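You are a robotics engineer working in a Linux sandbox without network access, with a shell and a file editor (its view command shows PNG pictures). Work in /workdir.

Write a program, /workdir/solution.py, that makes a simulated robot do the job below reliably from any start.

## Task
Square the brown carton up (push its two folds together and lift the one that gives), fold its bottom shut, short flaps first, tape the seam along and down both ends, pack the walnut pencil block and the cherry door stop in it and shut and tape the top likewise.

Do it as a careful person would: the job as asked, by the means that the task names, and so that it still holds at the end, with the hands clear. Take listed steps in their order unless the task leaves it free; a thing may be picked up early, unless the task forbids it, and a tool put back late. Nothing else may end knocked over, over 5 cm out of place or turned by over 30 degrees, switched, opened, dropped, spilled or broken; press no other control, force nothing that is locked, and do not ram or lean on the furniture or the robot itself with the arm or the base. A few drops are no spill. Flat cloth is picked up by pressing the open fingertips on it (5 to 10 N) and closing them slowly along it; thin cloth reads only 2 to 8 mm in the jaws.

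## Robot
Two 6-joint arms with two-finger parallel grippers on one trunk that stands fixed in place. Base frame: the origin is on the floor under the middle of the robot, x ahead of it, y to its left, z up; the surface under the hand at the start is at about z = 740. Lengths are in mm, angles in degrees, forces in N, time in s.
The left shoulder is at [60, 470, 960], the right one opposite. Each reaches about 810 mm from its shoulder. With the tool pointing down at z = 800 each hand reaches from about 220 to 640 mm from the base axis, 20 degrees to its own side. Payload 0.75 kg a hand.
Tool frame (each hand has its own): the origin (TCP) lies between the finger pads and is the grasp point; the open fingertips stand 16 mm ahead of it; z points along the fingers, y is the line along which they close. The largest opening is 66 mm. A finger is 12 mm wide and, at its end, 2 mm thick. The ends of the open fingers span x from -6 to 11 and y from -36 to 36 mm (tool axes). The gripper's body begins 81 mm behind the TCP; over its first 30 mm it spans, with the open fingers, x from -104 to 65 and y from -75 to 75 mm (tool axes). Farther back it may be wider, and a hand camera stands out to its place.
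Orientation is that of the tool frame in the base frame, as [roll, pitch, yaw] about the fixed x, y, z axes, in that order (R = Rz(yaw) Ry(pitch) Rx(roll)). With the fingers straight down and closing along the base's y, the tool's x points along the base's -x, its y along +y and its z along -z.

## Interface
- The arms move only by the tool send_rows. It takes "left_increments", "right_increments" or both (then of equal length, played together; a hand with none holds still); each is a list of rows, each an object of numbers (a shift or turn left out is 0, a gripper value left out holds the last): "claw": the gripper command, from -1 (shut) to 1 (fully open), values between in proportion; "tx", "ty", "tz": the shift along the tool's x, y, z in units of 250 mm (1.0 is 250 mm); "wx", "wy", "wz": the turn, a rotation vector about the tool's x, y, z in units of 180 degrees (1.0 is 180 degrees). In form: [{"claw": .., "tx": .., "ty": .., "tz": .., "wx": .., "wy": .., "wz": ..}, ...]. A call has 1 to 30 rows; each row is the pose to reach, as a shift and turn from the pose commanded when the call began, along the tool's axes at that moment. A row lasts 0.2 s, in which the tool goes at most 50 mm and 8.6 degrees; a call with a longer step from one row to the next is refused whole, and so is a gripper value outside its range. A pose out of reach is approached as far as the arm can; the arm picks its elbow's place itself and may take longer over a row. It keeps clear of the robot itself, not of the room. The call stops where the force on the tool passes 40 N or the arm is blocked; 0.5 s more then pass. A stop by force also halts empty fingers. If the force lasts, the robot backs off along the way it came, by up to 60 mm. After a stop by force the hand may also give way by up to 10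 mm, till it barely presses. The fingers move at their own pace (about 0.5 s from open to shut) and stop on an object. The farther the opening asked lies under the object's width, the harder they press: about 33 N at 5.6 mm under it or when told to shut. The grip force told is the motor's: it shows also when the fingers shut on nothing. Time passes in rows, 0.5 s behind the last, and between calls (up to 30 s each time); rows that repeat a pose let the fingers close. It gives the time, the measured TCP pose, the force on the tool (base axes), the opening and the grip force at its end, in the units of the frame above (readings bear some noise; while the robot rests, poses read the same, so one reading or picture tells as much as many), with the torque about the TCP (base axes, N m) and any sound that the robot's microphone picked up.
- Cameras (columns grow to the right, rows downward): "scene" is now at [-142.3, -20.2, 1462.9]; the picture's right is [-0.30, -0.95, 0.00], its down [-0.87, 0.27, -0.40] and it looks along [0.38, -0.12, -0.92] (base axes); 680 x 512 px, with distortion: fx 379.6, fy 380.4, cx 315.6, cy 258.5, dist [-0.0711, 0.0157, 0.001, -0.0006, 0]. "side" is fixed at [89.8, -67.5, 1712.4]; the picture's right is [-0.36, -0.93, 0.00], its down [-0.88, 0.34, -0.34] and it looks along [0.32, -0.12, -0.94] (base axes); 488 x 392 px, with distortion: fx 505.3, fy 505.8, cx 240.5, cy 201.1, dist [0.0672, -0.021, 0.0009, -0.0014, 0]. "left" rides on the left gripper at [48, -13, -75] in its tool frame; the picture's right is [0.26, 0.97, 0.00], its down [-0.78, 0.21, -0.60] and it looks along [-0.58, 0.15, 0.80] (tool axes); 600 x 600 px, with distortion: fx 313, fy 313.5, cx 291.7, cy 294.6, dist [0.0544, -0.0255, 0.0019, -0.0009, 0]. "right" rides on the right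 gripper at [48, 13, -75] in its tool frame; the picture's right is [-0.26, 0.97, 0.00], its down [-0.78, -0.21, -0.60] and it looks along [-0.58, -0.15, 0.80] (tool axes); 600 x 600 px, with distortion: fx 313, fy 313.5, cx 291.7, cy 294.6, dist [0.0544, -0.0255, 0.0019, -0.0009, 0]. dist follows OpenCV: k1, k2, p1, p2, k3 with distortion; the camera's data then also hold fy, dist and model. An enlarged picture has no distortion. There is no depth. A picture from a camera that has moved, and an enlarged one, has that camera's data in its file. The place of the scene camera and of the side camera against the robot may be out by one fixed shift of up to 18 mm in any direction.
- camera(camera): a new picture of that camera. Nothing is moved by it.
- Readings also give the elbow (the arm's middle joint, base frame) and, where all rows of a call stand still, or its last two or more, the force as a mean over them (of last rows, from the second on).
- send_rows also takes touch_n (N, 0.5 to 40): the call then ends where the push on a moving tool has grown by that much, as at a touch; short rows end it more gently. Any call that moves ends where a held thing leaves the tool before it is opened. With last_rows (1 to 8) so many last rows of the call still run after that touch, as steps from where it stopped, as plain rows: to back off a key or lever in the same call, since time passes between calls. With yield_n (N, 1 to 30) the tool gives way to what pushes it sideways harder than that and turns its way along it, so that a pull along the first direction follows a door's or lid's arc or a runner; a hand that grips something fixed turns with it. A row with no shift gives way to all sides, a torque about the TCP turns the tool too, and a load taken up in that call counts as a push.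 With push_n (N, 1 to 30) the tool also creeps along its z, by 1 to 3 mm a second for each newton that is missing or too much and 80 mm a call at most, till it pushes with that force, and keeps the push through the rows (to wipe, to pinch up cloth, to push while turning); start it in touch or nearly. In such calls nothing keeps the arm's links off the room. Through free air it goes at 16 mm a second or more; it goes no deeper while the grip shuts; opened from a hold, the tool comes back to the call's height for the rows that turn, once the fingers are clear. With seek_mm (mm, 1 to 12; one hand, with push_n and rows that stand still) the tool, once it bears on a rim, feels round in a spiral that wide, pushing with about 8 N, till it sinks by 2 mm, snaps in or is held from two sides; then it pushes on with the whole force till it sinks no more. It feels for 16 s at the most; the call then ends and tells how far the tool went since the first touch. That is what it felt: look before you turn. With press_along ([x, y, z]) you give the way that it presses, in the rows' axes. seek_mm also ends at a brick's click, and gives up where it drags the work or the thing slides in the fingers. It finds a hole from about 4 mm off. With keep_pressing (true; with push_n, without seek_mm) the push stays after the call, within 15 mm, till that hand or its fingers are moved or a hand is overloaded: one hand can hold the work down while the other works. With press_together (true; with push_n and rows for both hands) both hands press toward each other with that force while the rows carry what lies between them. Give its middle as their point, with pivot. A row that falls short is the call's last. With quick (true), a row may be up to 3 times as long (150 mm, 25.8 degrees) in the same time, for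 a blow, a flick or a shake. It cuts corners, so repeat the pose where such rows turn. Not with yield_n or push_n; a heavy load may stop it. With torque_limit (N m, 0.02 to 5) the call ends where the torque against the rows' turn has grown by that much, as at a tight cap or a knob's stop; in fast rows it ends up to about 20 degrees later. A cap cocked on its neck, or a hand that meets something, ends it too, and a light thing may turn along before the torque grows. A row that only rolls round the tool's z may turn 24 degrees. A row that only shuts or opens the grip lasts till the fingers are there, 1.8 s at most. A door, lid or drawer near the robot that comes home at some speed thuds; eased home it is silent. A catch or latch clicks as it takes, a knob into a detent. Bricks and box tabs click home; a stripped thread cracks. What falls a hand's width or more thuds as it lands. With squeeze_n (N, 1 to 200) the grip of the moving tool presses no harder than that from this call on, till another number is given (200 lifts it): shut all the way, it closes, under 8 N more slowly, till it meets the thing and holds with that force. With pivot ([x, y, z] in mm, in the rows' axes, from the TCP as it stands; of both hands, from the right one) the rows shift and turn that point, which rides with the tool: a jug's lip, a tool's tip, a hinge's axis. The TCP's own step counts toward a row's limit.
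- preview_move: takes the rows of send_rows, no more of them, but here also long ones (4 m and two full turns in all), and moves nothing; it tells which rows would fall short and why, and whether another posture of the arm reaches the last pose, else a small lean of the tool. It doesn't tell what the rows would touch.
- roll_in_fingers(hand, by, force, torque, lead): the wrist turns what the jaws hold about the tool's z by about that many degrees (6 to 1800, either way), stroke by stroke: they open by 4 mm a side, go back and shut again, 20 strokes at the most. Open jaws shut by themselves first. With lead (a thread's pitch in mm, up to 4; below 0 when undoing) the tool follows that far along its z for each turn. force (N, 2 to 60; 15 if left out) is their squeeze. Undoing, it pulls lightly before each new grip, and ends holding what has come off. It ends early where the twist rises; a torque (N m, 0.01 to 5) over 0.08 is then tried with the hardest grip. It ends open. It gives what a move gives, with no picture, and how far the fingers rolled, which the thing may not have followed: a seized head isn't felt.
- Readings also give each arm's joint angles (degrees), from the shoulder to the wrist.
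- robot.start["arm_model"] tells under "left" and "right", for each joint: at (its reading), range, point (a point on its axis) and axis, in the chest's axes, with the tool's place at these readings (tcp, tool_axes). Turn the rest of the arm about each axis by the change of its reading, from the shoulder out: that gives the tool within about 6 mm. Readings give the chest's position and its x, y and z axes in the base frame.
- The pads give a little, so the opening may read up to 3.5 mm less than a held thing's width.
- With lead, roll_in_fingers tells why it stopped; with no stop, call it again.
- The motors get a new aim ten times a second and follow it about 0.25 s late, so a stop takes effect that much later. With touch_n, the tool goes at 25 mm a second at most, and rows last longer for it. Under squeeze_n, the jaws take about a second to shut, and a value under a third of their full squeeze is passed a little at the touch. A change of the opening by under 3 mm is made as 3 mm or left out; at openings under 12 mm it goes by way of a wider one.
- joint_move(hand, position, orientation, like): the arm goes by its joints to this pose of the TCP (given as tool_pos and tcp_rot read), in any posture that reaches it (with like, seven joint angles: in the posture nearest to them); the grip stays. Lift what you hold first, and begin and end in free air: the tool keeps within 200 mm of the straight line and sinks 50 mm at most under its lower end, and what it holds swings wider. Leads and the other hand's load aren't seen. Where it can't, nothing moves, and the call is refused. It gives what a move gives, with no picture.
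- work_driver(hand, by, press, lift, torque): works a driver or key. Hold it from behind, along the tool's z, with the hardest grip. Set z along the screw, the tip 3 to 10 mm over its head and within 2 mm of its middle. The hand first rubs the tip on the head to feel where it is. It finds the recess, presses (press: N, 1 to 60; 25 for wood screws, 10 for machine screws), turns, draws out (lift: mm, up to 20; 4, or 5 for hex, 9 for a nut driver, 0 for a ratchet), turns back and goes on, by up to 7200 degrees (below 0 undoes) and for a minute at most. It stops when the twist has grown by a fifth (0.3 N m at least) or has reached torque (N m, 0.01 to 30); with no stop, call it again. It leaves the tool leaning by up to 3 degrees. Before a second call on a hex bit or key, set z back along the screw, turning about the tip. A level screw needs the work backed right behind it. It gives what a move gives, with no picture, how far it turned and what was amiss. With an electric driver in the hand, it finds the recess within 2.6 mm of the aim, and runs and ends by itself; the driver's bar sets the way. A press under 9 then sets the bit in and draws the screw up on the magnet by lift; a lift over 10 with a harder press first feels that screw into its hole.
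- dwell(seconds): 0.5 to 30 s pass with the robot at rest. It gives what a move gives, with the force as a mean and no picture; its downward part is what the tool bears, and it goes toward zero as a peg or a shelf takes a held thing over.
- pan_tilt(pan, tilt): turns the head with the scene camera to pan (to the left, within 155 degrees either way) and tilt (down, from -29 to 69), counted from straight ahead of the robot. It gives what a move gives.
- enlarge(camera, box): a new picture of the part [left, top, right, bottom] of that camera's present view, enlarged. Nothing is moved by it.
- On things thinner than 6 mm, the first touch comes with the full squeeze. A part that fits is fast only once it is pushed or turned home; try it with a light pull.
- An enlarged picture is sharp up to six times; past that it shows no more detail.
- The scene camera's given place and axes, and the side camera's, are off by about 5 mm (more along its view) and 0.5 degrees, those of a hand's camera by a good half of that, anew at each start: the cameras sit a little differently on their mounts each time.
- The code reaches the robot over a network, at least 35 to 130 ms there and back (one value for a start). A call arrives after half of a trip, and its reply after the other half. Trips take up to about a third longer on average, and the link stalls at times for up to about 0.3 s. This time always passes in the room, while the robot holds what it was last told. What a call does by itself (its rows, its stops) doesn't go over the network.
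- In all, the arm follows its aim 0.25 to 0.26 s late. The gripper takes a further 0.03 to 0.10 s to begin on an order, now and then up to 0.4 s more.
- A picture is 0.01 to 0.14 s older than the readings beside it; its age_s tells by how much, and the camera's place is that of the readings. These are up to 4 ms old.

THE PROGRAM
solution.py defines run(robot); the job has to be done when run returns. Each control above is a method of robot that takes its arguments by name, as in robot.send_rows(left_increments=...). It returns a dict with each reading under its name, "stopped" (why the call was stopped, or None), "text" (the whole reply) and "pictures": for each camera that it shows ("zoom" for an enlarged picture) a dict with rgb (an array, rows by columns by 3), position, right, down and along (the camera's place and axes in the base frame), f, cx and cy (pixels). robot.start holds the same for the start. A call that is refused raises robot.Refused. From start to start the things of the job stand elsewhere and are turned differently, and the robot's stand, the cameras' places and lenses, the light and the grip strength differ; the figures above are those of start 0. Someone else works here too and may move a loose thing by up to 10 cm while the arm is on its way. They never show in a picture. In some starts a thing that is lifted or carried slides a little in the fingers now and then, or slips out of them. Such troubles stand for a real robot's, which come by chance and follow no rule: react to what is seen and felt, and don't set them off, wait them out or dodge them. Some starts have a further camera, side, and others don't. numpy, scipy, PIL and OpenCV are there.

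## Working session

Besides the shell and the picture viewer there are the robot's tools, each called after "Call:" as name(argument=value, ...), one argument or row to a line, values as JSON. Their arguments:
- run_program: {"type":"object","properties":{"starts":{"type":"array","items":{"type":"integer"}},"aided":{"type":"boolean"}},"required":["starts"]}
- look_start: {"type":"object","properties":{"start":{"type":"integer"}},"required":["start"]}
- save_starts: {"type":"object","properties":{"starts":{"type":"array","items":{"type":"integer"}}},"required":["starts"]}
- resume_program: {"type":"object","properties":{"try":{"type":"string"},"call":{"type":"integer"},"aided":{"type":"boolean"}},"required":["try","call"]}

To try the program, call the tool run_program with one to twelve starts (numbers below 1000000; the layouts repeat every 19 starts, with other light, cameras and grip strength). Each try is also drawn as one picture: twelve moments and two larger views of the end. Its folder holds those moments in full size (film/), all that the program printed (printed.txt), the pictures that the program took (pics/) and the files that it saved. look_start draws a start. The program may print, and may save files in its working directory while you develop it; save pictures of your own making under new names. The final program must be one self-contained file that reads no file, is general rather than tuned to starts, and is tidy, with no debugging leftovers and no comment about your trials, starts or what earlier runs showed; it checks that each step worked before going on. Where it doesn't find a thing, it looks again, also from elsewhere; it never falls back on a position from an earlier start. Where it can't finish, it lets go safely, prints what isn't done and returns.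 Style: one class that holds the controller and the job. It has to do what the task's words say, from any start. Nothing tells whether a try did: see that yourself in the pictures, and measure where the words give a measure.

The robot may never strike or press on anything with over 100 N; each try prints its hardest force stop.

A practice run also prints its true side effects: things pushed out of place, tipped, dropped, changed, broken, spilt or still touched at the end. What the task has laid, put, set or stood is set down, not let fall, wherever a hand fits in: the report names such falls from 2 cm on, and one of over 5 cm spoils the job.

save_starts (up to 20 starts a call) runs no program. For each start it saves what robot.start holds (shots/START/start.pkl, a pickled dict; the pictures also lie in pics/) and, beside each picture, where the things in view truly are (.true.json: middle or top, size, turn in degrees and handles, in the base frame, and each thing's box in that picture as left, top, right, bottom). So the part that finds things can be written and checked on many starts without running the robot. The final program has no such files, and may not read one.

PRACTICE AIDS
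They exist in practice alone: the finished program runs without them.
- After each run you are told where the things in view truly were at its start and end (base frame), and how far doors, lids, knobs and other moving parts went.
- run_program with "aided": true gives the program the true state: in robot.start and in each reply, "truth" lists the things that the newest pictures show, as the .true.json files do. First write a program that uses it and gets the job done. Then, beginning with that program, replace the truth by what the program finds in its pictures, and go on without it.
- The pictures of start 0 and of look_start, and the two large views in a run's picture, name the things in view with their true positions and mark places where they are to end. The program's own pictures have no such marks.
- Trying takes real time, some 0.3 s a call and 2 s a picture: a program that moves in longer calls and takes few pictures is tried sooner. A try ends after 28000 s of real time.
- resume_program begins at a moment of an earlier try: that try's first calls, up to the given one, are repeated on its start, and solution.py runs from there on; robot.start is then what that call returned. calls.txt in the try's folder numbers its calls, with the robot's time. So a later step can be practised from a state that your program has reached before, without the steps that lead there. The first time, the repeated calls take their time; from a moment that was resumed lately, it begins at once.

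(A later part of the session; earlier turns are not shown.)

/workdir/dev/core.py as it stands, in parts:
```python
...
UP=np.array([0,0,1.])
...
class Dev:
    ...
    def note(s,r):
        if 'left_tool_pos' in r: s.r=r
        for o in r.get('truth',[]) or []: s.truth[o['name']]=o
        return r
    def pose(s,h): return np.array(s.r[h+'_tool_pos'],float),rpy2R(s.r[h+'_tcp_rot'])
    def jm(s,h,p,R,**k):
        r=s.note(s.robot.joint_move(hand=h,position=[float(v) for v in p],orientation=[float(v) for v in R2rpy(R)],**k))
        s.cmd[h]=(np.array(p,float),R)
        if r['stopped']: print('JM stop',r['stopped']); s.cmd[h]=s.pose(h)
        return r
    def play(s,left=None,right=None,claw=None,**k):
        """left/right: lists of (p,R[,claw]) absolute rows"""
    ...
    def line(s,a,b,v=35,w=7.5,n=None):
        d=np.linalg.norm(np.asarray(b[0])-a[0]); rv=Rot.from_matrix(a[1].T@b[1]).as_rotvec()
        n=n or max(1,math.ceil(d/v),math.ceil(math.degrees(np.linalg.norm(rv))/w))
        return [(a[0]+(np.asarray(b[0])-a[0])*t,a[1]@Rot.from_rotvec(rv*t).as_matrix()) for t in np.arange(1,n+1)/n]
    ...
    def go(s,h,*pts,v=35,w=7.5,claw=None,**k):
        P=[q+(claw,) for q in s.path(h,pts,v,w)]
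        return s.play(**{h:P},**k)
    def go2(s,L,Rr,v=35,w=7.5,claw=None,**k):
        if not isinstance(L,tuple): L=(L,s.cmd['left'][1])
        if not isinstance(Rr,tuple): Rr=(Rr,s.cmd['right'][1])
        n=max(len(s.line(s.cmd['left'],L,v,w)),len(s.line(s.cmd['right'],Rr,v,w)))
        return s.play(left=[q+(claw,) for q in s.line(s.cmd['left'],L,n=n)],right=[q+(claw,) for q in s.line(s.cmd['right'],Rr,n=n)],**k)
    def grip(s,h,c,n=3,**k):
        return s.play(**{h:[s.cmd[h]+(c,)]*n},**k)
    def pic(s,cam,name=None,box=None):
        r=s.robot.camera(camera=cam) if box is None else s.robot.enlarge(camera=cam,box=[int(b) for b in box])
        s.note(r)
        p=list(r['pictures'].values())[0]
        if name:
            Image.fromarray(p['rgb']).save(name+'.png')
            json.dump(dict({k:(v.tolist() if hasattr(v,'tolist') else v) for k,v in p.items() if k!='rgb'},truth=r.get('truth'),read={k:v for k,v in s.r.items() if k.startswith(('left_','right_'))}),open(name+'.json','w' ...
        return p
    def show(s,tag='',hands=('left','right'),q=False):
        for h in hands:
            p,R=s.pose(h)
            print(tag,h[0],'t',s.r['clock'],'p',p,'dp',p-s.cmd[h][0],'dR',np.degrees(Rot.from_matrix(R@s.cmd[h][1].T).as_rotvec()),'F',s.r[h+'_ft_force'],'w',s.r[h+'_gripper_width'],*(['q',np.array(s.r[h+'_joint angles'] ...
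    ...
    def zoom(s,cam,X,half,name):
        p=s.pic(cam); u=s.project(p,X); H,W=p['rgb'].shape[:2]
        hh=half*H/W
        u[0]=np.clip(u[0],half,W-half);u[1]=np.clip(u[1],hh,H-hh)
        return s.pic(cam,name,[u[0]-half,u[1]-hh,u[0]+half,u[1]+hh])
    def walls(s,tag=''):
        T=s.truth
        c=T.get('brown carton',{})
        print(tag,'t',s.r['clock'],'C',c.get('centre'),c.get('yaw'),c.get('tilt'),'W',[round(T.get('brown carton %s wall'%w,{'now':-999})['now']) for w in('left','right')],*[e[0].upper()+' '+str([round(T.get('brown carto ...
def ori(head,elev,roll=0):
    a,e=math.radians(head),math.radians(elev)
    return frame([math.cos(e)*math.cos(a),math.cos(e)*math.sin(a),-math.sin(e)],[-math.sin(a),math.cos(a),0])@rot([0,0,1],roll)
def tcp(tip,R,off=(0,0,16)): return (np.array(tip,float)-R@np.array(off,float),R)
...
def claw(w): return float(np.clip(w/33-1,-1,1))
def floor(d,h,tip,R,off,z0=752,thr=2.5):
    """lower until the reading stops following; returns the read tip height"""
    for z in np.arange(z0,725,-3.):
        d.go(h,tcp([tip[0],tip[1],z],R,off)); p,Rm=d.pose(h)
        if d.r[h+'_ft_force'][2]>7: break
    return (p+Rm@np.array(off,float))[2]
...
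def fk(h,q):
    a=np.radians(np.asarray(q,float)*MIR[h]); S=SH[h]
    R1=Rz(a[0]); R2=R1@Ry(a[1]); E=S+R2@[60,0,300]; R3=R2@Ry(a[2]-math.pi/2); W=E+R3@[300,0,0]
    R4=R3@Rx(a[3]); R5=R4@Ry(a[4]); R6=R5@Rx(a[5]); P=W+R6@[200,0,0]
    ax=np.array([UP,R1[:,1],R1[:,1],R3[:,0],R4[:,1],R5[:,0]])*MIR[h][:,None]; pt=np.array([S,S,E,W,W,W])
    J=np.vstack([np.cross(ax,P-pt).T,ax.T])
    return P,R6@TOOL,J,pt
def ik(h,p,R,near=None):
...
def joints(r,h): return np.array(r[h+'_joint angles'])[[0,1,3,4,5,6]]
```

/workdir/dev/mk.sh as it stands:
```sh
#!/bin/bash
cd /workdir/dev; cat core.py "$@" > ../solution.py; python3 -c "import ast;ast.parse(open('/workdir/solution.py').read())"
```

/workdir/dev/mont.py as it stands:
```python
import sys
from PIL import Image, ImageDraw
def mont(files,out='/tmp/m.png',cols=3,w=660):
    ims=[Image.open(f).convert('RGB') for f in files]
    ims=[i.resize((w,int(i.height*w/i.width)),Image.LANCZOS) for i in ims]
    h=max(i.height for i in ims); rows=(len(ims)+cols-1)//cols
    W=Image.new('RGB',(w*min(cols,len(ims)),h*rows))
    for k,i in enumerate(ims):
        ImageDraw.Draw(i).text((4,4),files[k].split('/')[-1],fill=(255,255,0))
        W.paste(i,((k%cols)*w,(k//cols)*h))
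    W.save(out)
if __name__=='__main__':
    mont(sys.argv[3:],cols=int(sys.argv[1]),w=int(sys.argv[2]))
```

Call:
run_program(
  starts=[14],
  aided=true,
)

```text
start 14: the program ran to its end; ended at 36 s after 28 calls; force stops 1, the hardest at 40 N; side effects: order right is still touched; order left is still touched; picture: runs/009_start14/film.png
truly, at the start (base frame, mm): brown carton middle [345.0, -130.0, 742.0], turned -90.0 degrees; walnut pencil block middle [415.0, 200.0, 759.0], turned -90.0 degrees; brown carton inside top [300.0, -130.0, 818.0], turned -90.0 degrees; cherry door stop middle [293.0, 263.0, 757.0], turned 162.0 degrees; brown carton back wall middle [345.0, -280.0, 751.0], turned to 178.0 degrees (shut 90.0, open 0.0); brown carton left wall middle [345.0, -100.0, 748.0], turned to 2.0 degrees (shut 90.0, open 0.0); brown carton back top flap middle [434.0, -280.0, 751.0], turned to 0.0 degrees (shut 90.0, open 0.0); brown carton front top flap middle [434.0, -130.0, 742.0], turned to 0.0 degrees (shut 90.0, open 0.0); brown carton left top flap middle [430.0, -100.0, 748.0], turned to 0.0 degrees (shut 90.0, open 0.0); brown carton back bottom flap middle [256.0, -280.0, 751.0], turned to 0.0 degrees (shut 90.0, open 0.0); brown carton front bottom flap middle [256.0, -130.0, 742.0], turned to 0.0 degrees (shut 90.0, open 0.0); brown carton left bottom flap middle [260.0, -100.0, 748.0], turned to 0.0 degrees (shut 90.0, open 0.0); carton leaflet middle [645.0, -130.0, 873.0], turned -90.0 degrees; red tape gun middle [365.0, -480.0, 769.0], turned 0.0 degrees; blue buffing cloth middle [551.0, 405.0, 758.0], its own corners [[442.0, 376.0, 741.0], [550.0, 402.0, 741.0], [671.0, 472.0, 741.0], [574.0, 341.0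, 741.0]], 26% lying open
truly, at the end (base frame, mm): brown carton middle [365.0, -57.0, 742.0], turned -95.0 degrees; walnut pencil block middle [415.0, 200.0, 759.0], turned -90.0 degrees; brown carton inside top [320.0, -53.0, 818.0], turned -95.0 degrees; cherry door stop middle [293.0, 263.0, 757.0], turned 162.0 degrees; brown carton right wall middle [349.0, -237.0, 744.0], turned to 2.0 degrees (shut 90.0, open 0.0); brown carton left wall middle [368.0, -27.0, 748.0], turned to 2.0 degrees (shut 90.0, open 0.0); brown carton right top flap middle [434.0, -244.0, 744.0], turned to -0.0 degrees (shut 90.0, open 0.0); brown carton left top flap middle [452.0, -35.0, 748.0], turned to 0.0 degrees (shut 90.0, open 0.0); brown carton back wall middle [352.0, -207.0, 751.0], turned to 178.0 degrees (shut 90.0, open 0.0); brown carton left bottom flap middle [283.0, -20.0, 748.0], turned to 0.0 degrees (shut 90.0, open 0.0); brown carton right bottom flap middle [264.0, -229.0, 744.0], turned to -0.0 degrees (shut 90.0, open 0.0); brown carton back top flap middle [440.0, -215.0, 751.0], turned to 0.0 degrees (shut 90.0, open 0.0); brown carton front top flap middle [453.0, -65.0, 742.0], turned to 0.0 degrees (shut 90.0, open 0.0); brown carton back bottom flap middle [263.0, -199.0, 751.0], turned to 0.0 degrees (shut 90.0, open 0.0); brown carton front bottom flap middle [276.0, -49.0, 742.0], turned to 0.1 degrees (shut 90.0, open 0.0); red tape gun middle [365.0, -480.0, 769.0], turned 0.0 degrees
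truly, parts that move: brown carton back wall turns from 90 (shut) to 0 (open) degrees: 178 at the start, 178 to 178 on the way, 178 at the end; brown carton left wall turns from 90 (shut) to 0 (open) degrees: 2 at the start, 2 to 2 on the way, 2 at the end; brown carton back top flap turns from 90 (shut) to 0 (open) degrees: 0 at the start, 0 to 0 on the way, 0 at the end; brown carton front top flap turns from 90 (shut) to 0 (open) degrees: 0 at the start, 0 to 0 on the way, 0 at the end; brown carton left top flap turns from 90 (shut) to 0 (open) degrees: 0 at the start, 0 to 0 on the way, 0 at the end; brown carton back bottom flap turns from 90 (shut) to 0 (open) degrees: 0 at the start, 0 to 0 on the way, 0 at the end; brown carton front bottom flap turns from 90 (shut) to 0 (open) degrees: 0 at the start, 0 to 0.1 on the way, 0.1 at the end; brown carton left bottom flap turns from 90 (shut) to 0 (open) degrees: 0 at the start, 0 to 0 on the way, 0 at the end
above r t 8.7 p [ 345.1 -159.3  769.8] dp [0.1 0.7 2.8] dR [0.3 0.2 0.2] F [-2.6, -5.3, 17.4] w 66.0
dragged r t 11.2 p [340.  -87.1 769.7] dp [ 7.  -7.1  2.7] dR [ 0.4 -0.2 -1.4] F [-1.1, -6.8, 13.7] w 65.8
dragged t 11.2 C [343.0, -57.0, 742.0] -94.0 0 W [2, -999] B [0, -999, 0, 0] T [0, -999, 0, 0]
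 t 12.6 C [351.0, -53.0, 742.0] -93.0 0 W [2, -999] B [0, -999, 0, 0] T [0, -999, 0, 0]
739.6010207075564 742.4382484670408
 l t 26.6 p [355.8  74.1 756.1] dp [-1.7  3.6 -0.3] dR [0.6 0.6 0.3] F [-4.9, 8.5, 11.9] w 19.5
 r t 26.6 p [ 332.6 -326.5  758.8] dp [-4.1 -0.2 -0.6] dR [-0.1  0.6  0.2] F [-3.3, -1.4, 7.2] w 20.4
near l t 28.0 p [362.   68.1 755.7] dp [ 5.3 12.6 -4.3] dR [0.9 0.7 1.5] F [-2.0, 6.1, 4.6] w 19.9
near r t 28.0 p [ 329.7 -312.3  759.7] dp [-7.8 -1.  -5.1] dR [-0.3  1.5  0.1] F [-0.8, -0.8, -0.6] w 19.9
 t 28.0 C [351.0, -53.0, 742.0] -93.0 0 W [2, -999] B [0, -999, 0, 0] T [0, -999, 0, 0]
["left joints allow a turn about the tool's z of: [90.0, -260.0]", "right joints allow a turn about the tool's z of: [310.0, -40.0]"]
F10 l t 30.7 p [366.6  62.  755.5] dp [ 9.9  6.5 -4.5] dR [0.9 0.3 1.3] F [-4.9, 15.1, 10.5] w 20.6
F10 r t 30.7 p [ 336.1 -311.3  759.5] dp [-1.4  0.  -5.3] dR [-0.8  0.9 -1.5] F [-1.6, -9.6, 2.2] w 19.9
 t 30.7 C [353.0, -53.0, 742.0] -93.0 0 W [2, -999] B [0, -999, 0, 0] T [0, -999, 0, 0]
["left joints allow a turn about the tool's z of: [90.0, -250.0]", "right joints allow a turn about the tool's z of: [310.0, -40.0]"]
F20 l t 33.3 p [372.3  59.  755.4] dp [15.6  3.5 -4.6] dR [1.2 0.1 1.4] F [-7.7, 23.0, 15.6] w 20.8
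F20 r t 33.3 p [ 341.8 -313.6  758.5] dp [ 4.3 -2.3 -6.3] dR [-1.6  0.5 -2.9] F [-3.1, -20.0, 3.5] w 19.9
 t 33.3 C [357.0, -56.0, 742.0] -94.0 0 W [2, -999] B [0, -999, 0, 0] T [0, -999, 0, 0]
STOP stopped in row 6 (left hand): the force on the tool passed its limit at 40 N (the readings
["left joints allow a turn about the tool's z of: [90.0, -250.0]", "right joints allow a turn about the tool's z of: [310.0, -40.0]", 'stops so far: 1, the hardest at 40 N', 'stopped in row 6 (left hand): the force on the tool passed its limit at 40 N (the readings are from after the stop); the commanded pose is now the measured one']
F30 l t 35.1 p [381.8  57.  755.7] dp [0. 0. 0.] dR [0. 0. 0.] F [1.0, 0.4, 3.4] w 20.6
F30 r t 35.1 p [ 349.9 -315.2  758.7] dp [0. 0. 0.] dR [0. 0. 0.] F [-0.1, -0.8, 0.1] w 19.9
 t 35.1 C [365.0, -57.0, 742.0] -95.0 0 W [2, -999] B [0, -999, 0, 0] T [0, -999, 0, 0]
```

```bash
cd /workdir/dev; cat > fitk.py <<'EOF'
import sys
exec(open('core.py').read())
np.set_printoptions(precision=2,suppress=True,linewidth=200)
for f in sys.argv[1:]:
  for l in open(f):
    o=json.loads(l); h=o['h']; q=np.array(o['q']); qc=ik(h,o['p'],np.array(o['R']),q)
    if qc is None: continue
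    P,R,J,_=fk(h,q); J=J.copy(); J[:3]/=1000
    tau=J.T@np.r_[o['F'],o['M']]
    print(h[0],'dq',q-qc,'tau',tau)
EOF
python3 fitk.py ../runs/009_start14/log.jsonl
```

```text
r dq [ 0.01  0.36  0.06 -0.04  0.05 -0.38] tau [-0.09 -0.44 -0.4  -0.   -0.05 -0.02]
r dq [-0.09 -0.25 -0.17  0.19  0.53 -0.29] tau [-0.44 -5.58 -0.92  0.11  1.26 -0.  ]
r dq [-1.27 -0.58  0.74  0.51 -0.38 -0.45] tau [-1.39 -5.09 -0.87 -0.02  0.66  0.03]
r dq [ 0.13  1.88  0.76  0.28 -0.38 -0.51] tau [-0.07  0.37  0.22 -0.07 -0.03 -0.02]
l dq [-0.01  0.4   0.51 -0.62 -0.    0.52] tau [ 0.01  0.3   0.96 -0.14  0.42  0.  ]
l dq [-0.01  0.26 -0.06 -1.13  0.15  0.86] tau [-0.22 -0.15 -0.07 -0.05 -0.01 -0.03]
r dq [ 0.13 -0.17 -0.11 -0.93  0.24  0.83] tau [ 0.16 -0.36 -0.23  0.12  0.23  0.01]
l dq [-0.01  0.35  0.11 -1.06  0.04  0.8 ] tau [ 0.05 -0.69 -0.15  0.05  0.17  0.  ]
l dq [-0.01  0.23  0.15 -1.07  0.09  0.89] tau [ 0.43 -0.61 -0.31  0.06  0.16 -0.05]
l dq [-0.01  0.21  0.19 -1.09  0.14  1.08] tau [ 0.28 -0.14  0.27 -0.03  0.3  -0.02]
l dq [-0.01  0.18  0.24 -1.1   0.18  1.07] tau [-0.29 -0.79  0.51 -0.11  0.35  0.01]
l dq [-0.11 -0.15  0.3  -1.33  0.32  1.47] tau [-0.4  -4.01  0.66 -0.06  1.07  0.1 ]
r dq [ 0.13  0.13  0.08 -0.57  0.16  0.5 ] tau [ 0.31  0.05  0.5  -0.13  0.36 -0.06]
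r dq [ 0.13 -0.02  0.13 -0.72  0.2   0.61] tau [ 0.29 -0.7  -0.53  0.12  0.33 -0.05]
r dq [ 0.13 -0.06  0.18 -0.58  0.14  0.52] tau [ 0.24 -0.22  0.02 -0.05  0.27 -0.06]
r dq [ 0.13  0.09  0.24 -0.54  0.17  0.45] tau [ 0.15 -1.29  0.82 -0.17  0.83  0.  ]
l dq [-1.38  0.01  0.86 -0.57  0.01  0.66] tau [-1.05 -1.19  1.01 -0.3   0.41 -0.03]
r dq [ 0.21  0.86  0.39 -0.41  0.09  0.48] tau [-0.07  0.39  0.53 -0.13  0.02 -0.  ]
```

```bash
cd /workdir/dev; cat > e5.py <<'EOF'
def run(robot):
    d=Dev(robot)
    for F,dz in ((8,0),(8,25),(8,25),(15,0),(22,0),(30,0),(30,0)):
        for h in d.cmd: d.cmd[h]=d.pose(h)
        rows={h:d.line(d.cmd[h],(d.cmd[h][0]+dz*UP,d.cmd[h][1]),n=10) for h in d.cmd}
        r=d.play(**rows,push_n=F,press_together=True)
        d.show('F%d'%F); d.walls(); print(d.truth['brown carton left wall']['now'])
        if d.truth['brown carton left wall']['now']>20 or d.r['stopped']: break
    d.zoom('scene',[350,-130,780],130,'e'); d.pic('left','l'); d.pic('right','r')
EOF
./mk.sh e5.py; cat ../runs/009_start14/calls.txt | tail -12
```

```text
17 24.0 s send_rows
18 24.9 s send_rows
19 25.7 s send_rows
20 26.6 s send_rows
21 28.0 s send_rows
22 30.7 s send_rows
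23 33.3 s send_rows
24 35.1 s send_rows
25 35.3 s camera
26 35.4 s enlarge
27 35.9 s camera
28 36.3 s camera
```

Call:
resume_program(
  try="009_start14",
  call=21,
  aided=true,
)

```text
start 14: the program ran to its end; ended at 48 s after 11 calls; force stops 0; side effects: none; picture: runs/010_start14/film.png
truly, at the start (base frame, mm): brown carton middle [345.0, -130.0, 742.0], turned -90.0 degrees; walnut pencil block middle [415.0, 200.0, 759.0], turned -90.0 degrees; brown carton inside top [300.0, -130.0, 818.0], turned -90.0 degrees; cherry door stop middle [293.0, 263.0, 757.0], turned 162.0 degrees; brown carton back wall middle [345.0, -280.0, 751.0], turned to 178.0 degrees (shut 90.0, open 0.0); brown carton left wall middle [345.0, -100.0, 748.0], turned to 2.0 degrees (shut 90.0, open 0.0); brown carton back top flap middle [434.0, -280.0, 751.0], turned to 0.0 degrees (shut 90.0, open 0.0); brown carton front top flap middle [434.0, -130.0, 742.0], turned to 0.0 degrees (shut 90.0, open 0.0); brown carton left top flap middle [430.0, -100.0, 748.0], turned to 0.0 degrees (shut 90.0, open 0.0); brown carton back bottom flap middle [256.0, -280.0, 751.0], turned to 0.0 degrees (shut 90.0, open 0.0); brown carton front bottom flap middle [256.0, -130.0, 742.0], turned to 0.0 degrees (shut 90.0, open 0.0); brown carton left bottom flap middle [260.0, -100.0, 748.0], turned to 0.0 degrees (shut 90.0, open 0.0); carton leaflet middle [645.0, -130.0, 873.0], turned -90.0 degrees; red tape gun middle [365.0, -480.0, 769.0], turned 0.0 degrees; blue buffing cloth middle [551.0, 405.0, 758.0], its own corners [[442.0, 376.0, 741.0], [550.0, 402.0, 741.0], [671.0, 472.0, 741.0], [574.0, 341.0, 741.0]], 26% lying open
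truly, at the end (base frame, mm): brown carton middle [349.0, -48.0, 742.0], turned -93.0 degrees; walnut pencil block middle [415.0, 200.0, 759.0], turned -90.0 degrees; brown carton inside top [304.0, -45.0, 819.0], turned -93.0 degrees; cherry door stop middle [293.0, 263.0, 757.0], turned 162.0 degrees; brown carton left top flap middle [435.0, -22.0, 748.0], turned to 0.0 degrees (shut 90.0, open 0.0); brown carton front top flap middle [437.0, -52.0, 742.0], turned to 0.2 degrees (shut 90.0, open 0.0); brown carton left wall middle [350.0, -17.0, 748.0], turned to 2.0 degrees (shut 90.0, open 0.0); brown carton back top flap middle [429.0, -202.0, 751.0], turned to 0.1 degrees (shut 90.0, open 0.0); brown carton back wall middle [340.0, -197.0, 751.0], turned to 178.0 degrees (shut 90.0, open 0.0); brown carton left bottom flap middle [265.0, -13.0, 748.0], turned to 0.0 degrees (shut 90.0, open 0.0); brown carton front bottom flap middle [260.0, -43.0, 742.0], turned to 0.0 degrees (shut 90.0, open 0.0); brown carton back bottom flap middle [252.0, -192.0, 751.0], turned to 0.1 degrees (shut 90.0, open 0.0); carton leaflet middle [645.0, -130.0, 873.0], turned -90.0 degrees; red tape gun middle [365.0, -480.0, 769.0], turned 0.0 degrees
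truly, parts that move: brown carton back wall turns from 90 (shut) to 0 (open) degrees: 178 at the start, 178 to 178 on the way, 178 at the end; brown carton left wall turns from 90 (shut) to 0 (open) degrees: 2 at the start, 2 to 2 on the way, 2 at the end; brown carton back top flap turns from 90 (shut) to 0 (open) degrees: 0 at the start, 0 to 0.1 on the way, 0.1 at the end; brown carton front top flap turns from 90 (shut) to 0 (open) degrees: 0 at the start, 0 to 0.2 on the way, 0.2 at the end; brown carton left top flap turns from 90 (shut) to 0 (open) degrees: 0 at the start, 0 to 0 on the way, 0 at the end; brown carton back bottom flap turns from 90 (shut) to 0 (open) degrees: 0 at the start, 0 to 0.1 on the way, 0.1 at the end; brown carton front bottom flap turns from 90 (shut) to 0 (open) degrees: 0 at the start, 0 to 0.1 on the way, 0 at the end; brown carton left bottom flap turns from 90 (shut) to 0 (open) degrees: 0 at the start, 0 to 0 on the way, 0 at the end
F8 l t 30.7 p [365.4  63.1 755.5] dp [ 3.4 -5.  -0.2] dR [-0.1 -0.2 -0. ] F [-5.5, 12.6, 9.1] w 20.2
F8 r t 30.7 p [ 334.8 -310.3  759.8] dp [5.  2.1 0.3] dR [-0.3 -0.3 -1.4] F [-2.9, -5.8, 1.2] w 19.9
 t 30.7 C [352.0, -52.0, 742.0] -93.0 0 W [2, -999] B [0, -999, 0, 0] T [0, -999, 0, 0]
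2.0
F8 l t 33.3 p [347.6  46.4 763.8] dp [-17.8 -16.7 -16.7] dR [ 1.   1.2 -1.7] F [-0.7, -0.5, -2.6] w 20.2
F8 r t 33.3 p [ 330.2 -296.6  780.5] dp [-4.6 13.7 -4.3] dR [-0.1  0.5  1.3] F [-0.7, -0.1, -2.7] w 19.9
 t 33.3 C [349.0, -48.0, 742.0] -93.0 0 W [2, -999] B [0, -999, 0, 0] T [0, -999, 0, 0]
2.0
F8 l t 36.0 p [348.7  14.  790. ] dp [  1.1 -32.4   1.2] dR [-0.1 -0.3  0.3] F [0.0, 0.6, -1.5] w 20.2
F8 r t 36.0 p [ 331.6 -264.6  803.9] dp [ 1.4 32.  -1.6] dR [-0.2  0.1 -0.2] F [-0.1, -0.2, -1.7] w 19.9
 t 36.0 C [349.0, -48.0, 742.0] -93.0 0 W [2, -999] B [0, -999, 0, 0] T [0, -999, 0, 0]
2.0
F15 l t 38.6 p [347.8 -48.6 803.1] dp [ -0.9 -62.6  13.1] dR [-0.9 -0.8 -0. ] F [-2.0, 3.5, 1.8] w 20.2
F15 r t 38.6 p [ 337.7 -204.6  809.5] dp [ 6.1 60.   5.6] dR [ 0.4 -0.9  0.2] F [-1.0, -2.2, 1.0] w 19.9
 t 38.6 C [349.0, -48.0, 742.0] -93.0 0 W [2, -999] B [0, -999, 0, 0] T [0, -999, 0, 0]
2.0
F22 l t 41.3 p [374.2 -87.9 799.4] dp [ 26.4 -39.3  -3.7] dR [ 0.7 -0.6  1.3] F [-4.7, 22.1, 1.3] w 20.2
F22 r t 41.3 p [ 359.3 -169.7  804.7] dp [21.6 34.9 -4.8] dR [-0.6  1.  -5.3] F [-1.3, -18.3, 1.1] w 19.9
 t 41.3 C [349.0, -48.0, 742.0] -93.0 0 W [2, -999] B [0, -999, 0, 0] T [0, -999, 0, 0]
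2.0
F30 l t 44.0 p [396.5 -72.6 792.4] dp [22.3 15.3 -7. ] dR [0.3 0.5 3. ] F [4.4, 18.5, 3.6] w 20.2
F30 r t 44.0 p [ 379.6 -156.5  798. ] dp [20.3 13.2 -6.7] dR [-0.7  1.1 -4.3] F [-1.8, -27.4, -2.6] w 19.9
 t 44.0 C [349.0, -48.0, 742.0] -93.0 0 W [2, -999] B [0, -999, 0, 0] T [0, -999, 0, 0]
2.0
F30 l t 46.6 p [396.7 -32.6 791.6] dp [ 0.2 40.  -0.8] dR [0.1 0.5 0.9] F [4.1, 19.0, 1.9] w 20.2
F30 r t 46.6 p [ 384.5 -117.4  796. ] dp [ 4.9 39.1 -2. ] dR [-0.2 -0.6  1.3] F [-3.0, -26.4, -3.4] w 19.9
 t 46.6 C [349.0, -48.0, 742.0] -93.0 0 W [2, -999] B [0, -999, 0, 0] T [0, -999, 0, 0]
2.0
```

```bash
cd /workdir/dev; cat >> core.py <<'EOF'
KQ=np.array([95,400,200,40,90,25.])
def give(h,p,R,F,near):
    """pose to command so that the tool at (p,R) pushes with F"""
    q=ik(h,p,R,near); J=fk(h,q)[2]
    P,Rn,_,_=fk(h,q+np.degrees(J[:3].T@np.asarray(F,float)/1000/KQ))
    return P,Rn
EOF
cat > e2.py <<'EOF'
def run(robot):
    d=Dev(robot)
    d.note(robot.pan_tilt(pan=-8,tilt=55))
    d.jm('left',[330,300,950],ori(-45,70))
    c=np.array(d.truth['brown carton']['centre']); x=c[0]
    d.jm('right',[x,-160,850],ori(90,70)); d.grip('right',claw(66)); 
    d.go('right',[x,-160,775],[x,-160,767],v=15)
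    d.go('right',[x-12,-80,767],v=10)
    d.go('right',[x-12,-80,880],claw=-1); d.walls()
    c=np.array(d.truth['brown carton']['centre']); a=math.radians(d.truth['brown carton']['yaw']); u=-np.array([math.cos(a),math.sin(a),0]); c[2]=0
    A=c+105*u; C=A-360*u; hd=math.degrees(a)
    RL=ori(hd,70,-90); RR=ori(hd+180,70,90); off=(3,0,16)
    d.jm('left',*tcp(A+12*u+830*UP,RL,off)); d.grip('left',-1)
    d.jm('right',*tcp(C-15*u+830*UP,RR,off))
    d.go2(tcp(A+12*u+760*UP,RL,off),tcp(C-15*u+760*UP,RR,off),v=20)
    zl=floor(d,'left',A+12*u,RL,off); zr=floor(d,'right',C-15*u,RR,off); print(zl,zr); d.show(q=True)
    for F,z in ((3,2),(8,2),(8,8),(12,14),(16,18),(20,22),(24,26),(28,30),(32,34)):
        pl=tcp(A+2*u+(zl+1)*UP,RL,off); pr=tcp(C-2*u+(zr+z)*UP,RR,off)
        d.go2(give('left',*pl,-F*u,joints(d.r,'left')),give('right',*pr,F*u,joints(d.r,'right')),v=5); d.show('F%d'%F); d.walls(); print(d.truth['brown carton left wall']['now'])
        if F in(12,24): d.zoom('scene',A-180*u+760*UP,130,'d%d'%F); d.zoom('left',A+743*UP,70,'l%d'%F); d.zoom('right',C+(745+z)*UP,70,'r%d'%F)
        if d.truth['brown carton left wall']['now']>20 or d.r['stopped'] or np.linalg.norm(d.pose('left')[0]-d.pose('right')[0])<350: break
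    d.zoom('scene',A-180*u+760*UP,130,'e')
EOF
./mk.sh e2.py
```

```text
(no output)
```

Call:
run_program(
  starts=[14],
  aided=true,
)

```text
start 14: the program ran to its end; ended at 44 s after 46 calls; force stops 0; side effects: order is still touched; order right is still touched; order left is still touched; picture: runs/011_start14/film.png
truly, at the start (base frame, mm): brown carton middle [345.0, -130.0, 742.0], turned -90.0 degrees; walnut pencil block middle [415.0, 200.0, 759.0], turned -90.0 degrees; brown carton inside top [300.0, -130.0, 818.0], turned -90.0 degrees; cherry door stop middle [293.0, 263.0, 757.0], turned 162.0 degrees; brown carton back wall middle [345.0, -280.0, 751.0], turned to 178.0 degrees (shut 90.0, open 0.0); brown carton left wall middle [345.0, -100.0, 748.0], turned to 2.0 degrees (shut 90.0, open 0.0); brown carton back top flap middle [434.0, -280.0, 751.0], turned to 0.0 degrees (shut 90.0, open 0.0); brown carton front top flap middle [434.0, -130.0, 742.0], turned to 0.0 degrees (shut 90.0, open 0.0); brown carton left top flap middle [430.0, -100.0, 748.0], turned to 0.0 degrees (shut 90.0, open 0.0); brown carton back bottom flap middle [256.0, -280.0, 751.0], turned to 0.0 degrees (shut 90.0, open 0.0); brown carton front bottom flap middle [256.0, -130.0, 742.0], turned to 0.0 degrees (shut 90.0, open 0.0); brown carton left bottom flap middle [260.0, -100.0, 748.0], turned to 0.0 degrees (shut 90.0, open 0.0); carton leaflet middle [645.0, -130.0, 873.0], turned -90.0 degrees; red tape gun middle [365.0, -480.0, 769.0], turned 0.0 degrees; blue buffing cloth middle [551.0, 405.0, 758.0], its own corners [[442.0, 376.0, 741.0], [550.0, 402.0, 741.0], [671.0, 472.0, 741.0], [574.0, 341.0, 741.0]], 26%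 lying open
truly, at the end (base frame, mm): brown carton middle [354.0, -60.0, 750.0], turned -92.0 degrees; walnut pencil block middle [415.0, 200.0, 759.0], turned -90.0 degrees; brown carton inside top [309.0, -53.0, 826.0], turned -92.0 degrees; cherry door stop middle [293.0, 263.0, 757.0], turned 162.0 degrees; brown carton left wall middle [355.0, -30.0, 754.0], turned to 2.0 degrees (shut 90.0, open 0.0); brown carton right wall middle [347.0, -240.0, 766.0], turned to 2.0 degrees (shut 90.0, open 0.0); brown carton back wall middle [348.0, -209.0, 771.0], turned to 178.0 degrees (shut 90.0, open 0.0); brown carton left top flap middle [440.0, -33.0, 754.0], turned to 0.0 degrees (shut 90.0, open 0.0); brown carton right bottom flap middle [262.0, -236.0, 766.0], turned to -0.0 degrees (shut 90.0, open 0.0); brown carton left bottom flap middle [270.0, -27.0, 754.0], turned to 0.0 degrees (shut 90.0, open 0.0); brown carton front top flap middle [443.0, -64.0, 750.0], turned to 0.0 degrees (shut 90.0, open 0.0); brown carton back bottom flap middle [260.0, -206.0, 771.0], turned to 0.0 degrees (shut 90.0, open 0.0); brown carton back top flap middle [437.0, -212.0, 771.0], turned to 0.0 degrees (shut 90.0, open 0.0); brown carton front bottom flap middle [265.0, -57.0, 750.0], turned to 0.1 degrees (shut 90.0, open 0.0); red tape gun middle [365.0, -480.0, 769.0], turned 0.0 degrees; carton leaflet middle [645.0, -130.0, 873.0], turned -90.0 degrees
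truly, parts that move: brown carton back wall turns from 90 (shut) to 0 (open) degrees: 178 at the start, 178 to 178 on the way, 178 at the end; brown carton left wall turns from 90 (shut) to 0 (open) degrees: 2 at the start, 2 to 2 on the way, 2 at the end; brown carton back top flap turns from 90 (shut) to 0 (open) degrees: 0 at the start, 0 to 0 on the way, 0 at the end; brown carton front top flap turns from 90 (shut) to 0 (open) degrees: 0 at the start, 0 to 0 on the way, 0 at the end; brown carton left top flap turns from 90 (shut) to 0 (open) degrees: 0 at the start, 0 to 0 on the way, 0 at the end; brown carton back bottom flap turns from 90 (shut) to 0 (open) degrees: 0 at the start, 0 to 0 on the way, 0 at the end; brown carton front bottom flap turns from 90 (shut) to 0 (open) degrees: 0 at the start, 0 to 0.1 on the way, 0.1 at the end; brown carton left bottom flap turns from 90 (shut) to 0 (open) degrees: 0 at the start, 0 to 0 on the way, 0 at the end
 1.2 -1.4] F [-14.3, -18.3, 26.3] w 0.0
 t 30.9 C [349.0, -54.0, 742.0] -93.0 0 W [2, -999] B [0, -999, 0, 0] T [0, -999, 0, 0]
2.0
F8 l t 32.3 p [347.7  49.7 752.6] dp [-2.5  5.7 -6.1] dR [ 1.2  0.8 -0.1] F [-2.0, 2.2, 2.3] w 0.0
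F8 r t 32.3 p [ 334.5 -329.5  754.7] dp [ -2.6 -22.2  -3.9] dR [-0.9  1.3 -2.1] F [-13.3, -20.9, 22.7] w 0.0
 t 32.3 C [344.0, -66.0, 742.0] -90.0 0 W [2, -999] B [0, -999, 0, 0] T [0, -999, 0, 0]
2.0
F8 l t 33.3 p [355.1  55.6 751.9] dp [ 4.9 11.6 -6.8] dR [1.4 0.7 0.5] F [-1.6, 6.9, 3.1] w 0.0
F8 r t 33.3 p [ 332.9 -316.7  756.2] dp [-4.2 -9.4 -8.5] dR [-0.9  1.7 -1.2] F [-1.1, -4.2, -2.2] w 0.0
 t 33.3 C [349.0, -60.0, 742.0] -92.0 0 W [2, -999] B [0, -999, 0, 0] T [0, -999, 0, 0]
2.0
F12 l t 34.4 p [357.6  55.6 751.9] dp [11.5 18.6 -9.6] dR [1.6 0.4 0.8] F [0.9, 10.3, 0.5] w 0.0
F12 r t 34.4 p [ 334.2 -316.6  761.7] dp [ -2.3 -13.8 -10. ] dR [-1.1  1.4 -1.7] F [-0.9, -9.6, -2.5] w 0.0
 t 34.4 C [351.0, -60.0, 744.0] -92.0 1 W [2, -999] B [0, -999, 0, 0] T [0, -999, 0, 0]
2.0
F16 l t 37.4 p [357.7  55.6 751.6] dp [ 15.8  25.5 -12.7] dR [2.1 0.8 1.7] F [-1.5, 16.4, 3.1] w 0.0
F16 r t 37.4 p [ 334.1 -316.6  765.9] dp [ -1.7 -18.3 -10.9] dR [-1.5  1.7 -2. ] F [-1.0, -13.6, -2.9] w 0.0
 t 37.4 C [351.0, -60.0, 745.0] -92.0 2 W [2, 2] B [0, 0, 0, 0] T [0, -999, 0, 0]
2.0
F20 l t 38.4 p [357.7  55.9 751.6] dp [ 20.1  32.7 -15.6] dR [2.9 0.9 1.9] F [-1.6, 21.2, 1.5] w 0.0
F20 r t 38.4 p [ 335.  -316.5  769.1] dp [ -0.  -22.7 -12.9] dR [-1.6  1.5 -2.3] F [-0.3, -17.0, -2.9] w 0.0
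 t 38.4 C [351.0, -60.0, 746.0] -92.0 2 W [2, 2] B [0, 0, 0, 0] T [0, -999, 0, 0]
2.0
F24 l t 39.5 p [359.3  55.6 751.6] dp [ 26.2  39.2 -18.5] dR [3.2 0.8 2.1] F [0.6, 21.9, 0.5] w 0.0
F24 r t 39.5 p [ 335.9 -317.   774.2] dp [  1.7 -27.8 -12.9] dR [-2.1  1.3 -2.6] F [-1.3, -22.1, -2.6] w 0.0
 t 39.5 C [353.0, -60.0, 748.0] -92.0 3 W [2, 2] B [0, 0, 0, 0] T [0, -999, 0, 0]
2.0
F28 l t 42.5 p [360.3  56.8 751.2] dp [ 31.8  47.2 -21.9] dR [3.9 1.  3. ] F [-2.9, 29.5, 3.4] w 0.0
F28 r t 42.5 p [ 336.8 -315.7  778.7] dp [  3.4 -31.2 -13.6] dR [-1.9  1.2 -3. ] F [-0.4, -24.2, -3.5] w 0.0
 t 42.5 C [354.0, -59.0, 749.0] -92.0 4 W [2, 2] B [0, 0, 0, 0] T [0, -999, 0, 0]
2.0
F32 l t 43.6 p [360.3  55.8 751.2] dp [ 36.5  52.8 -24.8] dR [4.4 1.  3. ] F [-0.5, 29.6, 0.1] w 0.0
F32 r t 43.6 p [ 337.6 -316.6  782.4] dp [  5.2 -36.7 -15.2] dR [-2.4  1.1 -3.3] F [-1.3, -26.2, -2.5] w 0.0
 t 43.6 C [354.0, -60.0, 750.0] -92.0 4 W [2, 2] B [0, 0, 0, 0] T [0, -999, 0, 0]
2.0
```

```bash
cd /workdir/runs/011_start14; python3 ../../dev/mont.py 3 560 l24.png r24.png d24.png
```

```text
(no output)
```

View /tmp/m.png

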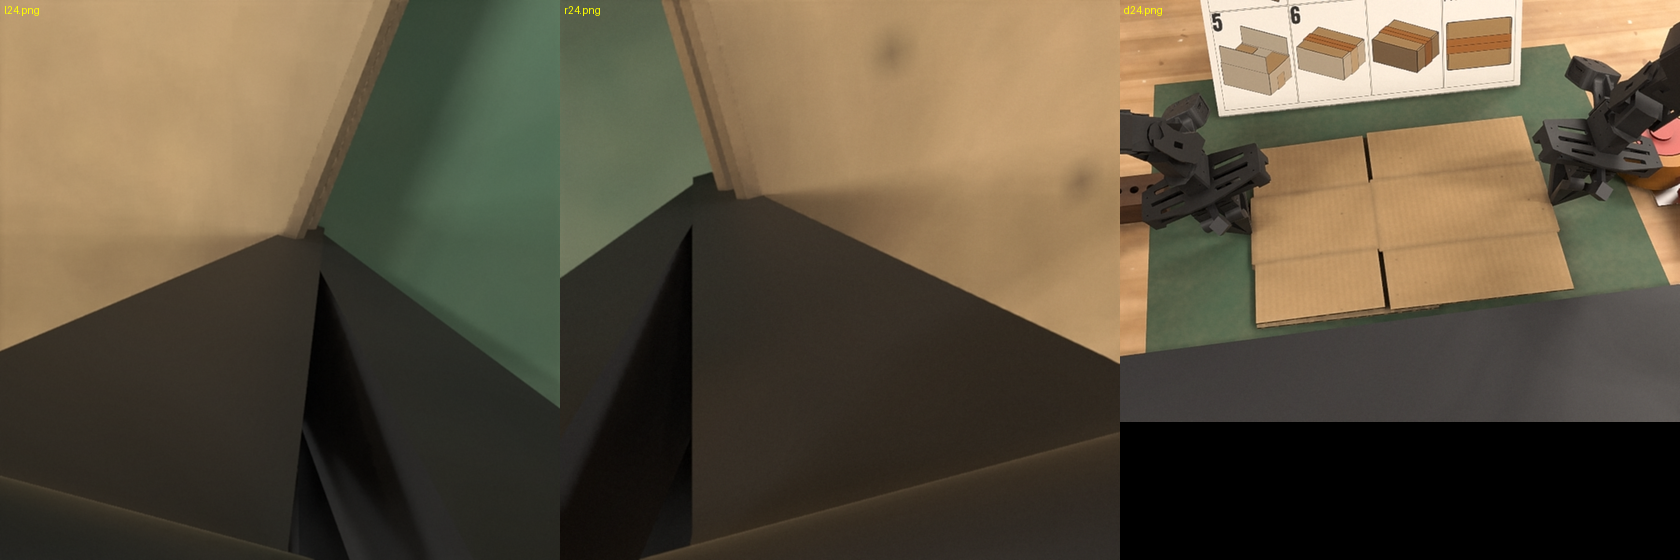

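```bash
cd /workdir/dev; cat > e6.py <<'EOF'
def run(robot):
    d=Dev(robot)
    d.note(robot.pan_tilt(pan=-8,tilt=55))
    d.jm('left',[330,300,950],ori(-45,70))
    c=np.array(d.truth['brown carton']['centre']); x=c[0]; A=c[1]+105
    R=ori(0,48,-90); off=(3,-34*np.sign(R[2,1]),16); y=A-240; e=x-126
    d.jm('right',*tcp([e-12,y,830],R,off)); d.show('',['right'],True)
    d.go('right',tcp([e-12,y,760],R,off),v=20)
    z=floor(d,'right',[e-12,y],R,off); print(z)
    d.go('right',tcp([e-12,y,z+2],R,off)); 
    d.go('right',tcp([e+14,y,z+2],R,off),v=3); d.show('in',['right']); d.walls(); d.zoom('right',[e+5,y,745],90,'in')
    for k,dz in ((16,8),(18,14),(22,20),(26,28),(30,40),(35,55)):
        d.go('right',tcp([e+k,y,z+dz],R,off),v=3); d.show('up',['right']); d.walls()
        if dz in(14,28): d.zoom('right',[e+k,y,745+dz],120,'u%d'%dz)
    d.zoom('scene',[x,A-180,760],130,'e')
    d.go('right',tcp([e-40,y,z+55],R,off),v=8); d.walls()
EOF
./mk.sh e6.py
```

```text
(no output)
```

Call:
run_program(
  starts=[15],
  aided=true,
)

```text
start 15: the program ran to its end; ended at 28 s after 26 calls; force stops 1, the hardest at 49 N; side effects: none; picture: runs/012_start15/film.png
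truly, at the start (base frame, mm): brown carton middle [445.0, -130.0, 742.0], turned -90.0 degrees; walnut pencil block middle [553.0, 168.0, 759.0], turned -99.0 degrees; brown carton inside top [400.0, -130.0, 818.0], turned -90.0 degrees; cherry door stop middle [381.0, 168.0, 757.0], turned 78.0 degrees; brown carton left bottom flap middle [360.0, -100.0, 748.0], turned to 0.0 degrees (shut 90.0, open 0.0); brown carton front bottom flap middle [356.0, -130.0, 742.0], turned to 0.0 degrees (shut 90.0, open 0.0); brown carton left wall middle [445.0, -100.0, 748.0], turned to 2.0 degrees (shut 90.0, open 0.0); brown carton back bottom flap middle [356.0, -280.0, 751.0], turned to 0.0 degrees (shut 90.0, open 0.0); brown carton back wall middle [445.0, -280.0, 751.0], turned to 178.0 degrees (shut 90.0, open 0.0); brown carton right bottom flap middle [360.0, -310.0, 744.0], turned to -0.0 degrees (shut 90.0, open 0.0); brown carton left top flap middle [530.0, -100.0, 748.0], turned to 0.0 degrees (shut 90.0, open 0.0); brown carton front top flap middle [534.0, -130.0, 742.0], turned to 0.0 degrees (shut 90.0, open 0.0); brown carton right wall middle [445.0, -310.0, 744.0], turned to 2.0 degrees (shut 90.0, open 0.0); brown carton back top flap middle [534.0, -280.0, 751.0], turned to 0.0 degrees (shut 90.0, open 0.0); red tape gun middle [465.0, -480.0, 769.0], turned 0.0 degrees; carton leaflet middle [745.0, -130.0, 873.0], turned -90.0 degrees
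truly, at the end (base frame, mm): brown carton middle [467.0, -127.0, 742.0], turned -88.0 degrees; walnut pencil block middle [553.0, 168.0, 759.0], turned -99.0 degrees; brown carton inside top [423.0, -129.0, 819.0], turned -88.0 degrees; cherry door stop middle [381.0, 168.0, 757.0], turned 78.0 degrees; brown carton back bottom flap middle [384.0, -280.0, 751.0], turned to 0.2 degrees (shut 90.0, open 0.0); brown carton right bottom flap middle [389.0, -310.0, 744.0], turned to -0.3 degrees (shut 90.0, open 0.0); brown carton front bottom flap middle [378.0, -130.0, 742.0], turned to -0.0 degrees (shut 90.0, open 0.0); brown carton left bottom flap middle [381.0, -100.0, 748.0], turned to 0.3 degrees (shut 90.0, open 0.0); brown carton back wall middle [473.0, -277.0, 751.0], turned to 178.0 degrees (shut 90.0, open 0.0); brown carton right wall middle [474.0, -307.0, 744.0], turned to 2.0 degrees (shut 90.0, open 0.0); brown carton left wall middle [466.0, -97.0, 748.0], turned to 2.0 degrees (shut 90.0, open 0.0); brown carton back top flap middle [562.0, -273.0, 751.0], turned to 0.0 degrees (shut 90.0, open 0.0); red tape gun middle [465.0, -480.0, 769.0], turned 0.0 degrees; brown carton front top flap middle [556.0, -123.0, 742.0], turned to 0.2 degrees (shut 90.0, open 0.0); brown carton left top flap middle [551.0, -93.0, 748.0], turned to 0.0 degrees (shut 90.0, open 0.0); blue buffing cloth middle [651.0, 405.0, 758.0], its own corners [[542.0, 376.0, 741.0], [650.0, 402.0, 741.0], [771.0, 472.0, 741.0], [674.0, 341.0, 741.0]], 26% lying open
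truly, parts that move: brown carton left bottom flap turns from 90 (shut) to 0 (open) degrees: 0 at the start, 0 to 0.3 on the way, 0.3 at the end; brown carton front bottom flap turns from 90 (shut) to 0 (open) degrees: 0 at the start, 0 to 0 on the way, -0 at the end; brown carton left wall turns from 90 (shut) to 0 (open) degrees: 2 at the start, 2 to 2 on the way, 2 at the end; brown carton back bottom flap turns from 90 (shut) to 0 (open) degrees: 0 at the start, -0.1 to 0.2 on the way, 0.2 at the end; brown carton back wall turns from 90 (shut) to 0 (open) degrees: 178 at the start, 178 to 178 on the way, 178 at the end; brown carton right bottom flap turns from 90 (shut) to 0 (open) degrees: -0 at the start, -0.3 to -0 on the way, -0.3 at the end; brown carton left top flap turns from 90 (shut) to 0 (open) degrees: 0 at the start, 0 to 0 on the way, 0 at the end; brown carton front top flap turns from 90 (shut) to 0 (open) degrees: 0 at the start, 0 to 0.2 on the way, 0.2 at the end
 r t 5.8 p [ 321.1 -265.1  858.1] dp [-0.5 -3.1 -6.5] dR [-1.   0.6 -0.4] F [1.2, 2.4, -1.7] w 66.0 q [ 58.   3. 142. -76.  36.  33.]
739.7692675459409
STOP stopped in row 7 (right hand): the force on the tool passed its limit at 49 N (the reading
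in r t 13.8 p [ 319.5 -263.2  773.9] dp [0. 0. 0.] dR [0. 0. 0.] F [-3.3, -1.7, 7.6] w 65.8
 t 13.8 C [445.0, -130.0, 742.0] -90.0 0 W [2, 2] B [0, 0, 0, 0] T [0, -999, 0, 0]
up r t 17.1 p [ 347.3 -265.1  780.3] dp [-2.3 -3.1 -2.1] dR [ 0.2  0.2 -0.4] F [-0.7, -2.0, -0.8] w 66.0
 t 17.1 C [456.0, -127.0, 743.0] -89.0 1 W [2, 2] B [0, 0, 0, 0] T [0, -999, 0, 0]
up r t 18.4 p [ 347.6 -266.8  781.7] dp [-4.  -4.8 -6.7] dR [-0.4  0.7 -0.4] F [-1.0, 1.0, -2.9] w 66.0
 t 18.4 C [456.0, -128.0, 743.0] -89.0 0 W [2, 2] B [0, 0, 0, 0] T [0, -999, 0, 0]
up r t 20.1 p [ 351.8 -266.9  787.6] dp [-3.8 -4.9 -6.8] dR [-0.5  0.7 -0.4] F [-1.3, 0.3, -2.8] w 66.0
 t 20.1 C [460.0, -128.0, 746.0] -88.0 2 W [2, 2] B [0, 0, 0, 0] T [0, -999, 0, 0]
up r t 21.3 p [ 355.  -266.5  795.8] dp [-4.6 -4.5 -6.6] dR [-0.4  0.8 -0.3] F [0.0, -0.6, -3.2] w 66.0
 t 21.3 C [462.0, -127.0, 750.0] -88.0 4 W [2, 2] B [0, 0, 0, 0] T [0, -999, 0, 0]
up r t 23.5 p [ 359.8 -267.   807.4] dp [-3.8 -5.  -7. ] dR [-0.4  0.8 -0.4] F [-1.2, 0.9, -3.4] w 66.0
 t 23.5 C [466.0, -127.0, 756.0] -88.0 6 W [2, 2] B [0, 0, 0, 0] T [0, -999, 0, 0]
up r t 25.2 p [ 364.5 -267.2  821.7] dp [-4.1 -5.2 -7.7] dR [-0.5  0.8 -0.4] F [0.3, 0.8, -2.9] w 66.0
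 t 25.2 C [468.0, -127.0, 763.0] -88.0 10 W [2, 2] B [0, 0, 0, 0] T [0, -999, 0, 0]
 t 28.3 C [467.0, -127.0, 742.0] -88.0 0 W [2, 2] B [0, 0, 0, 0] T [0, -999, 0, 0]
```

```bash
cd /workdir/runs/012_start15; python3 ../../dev/mont.py 3 560 u14.png u28.png e.png
```

```text
(no output)
```

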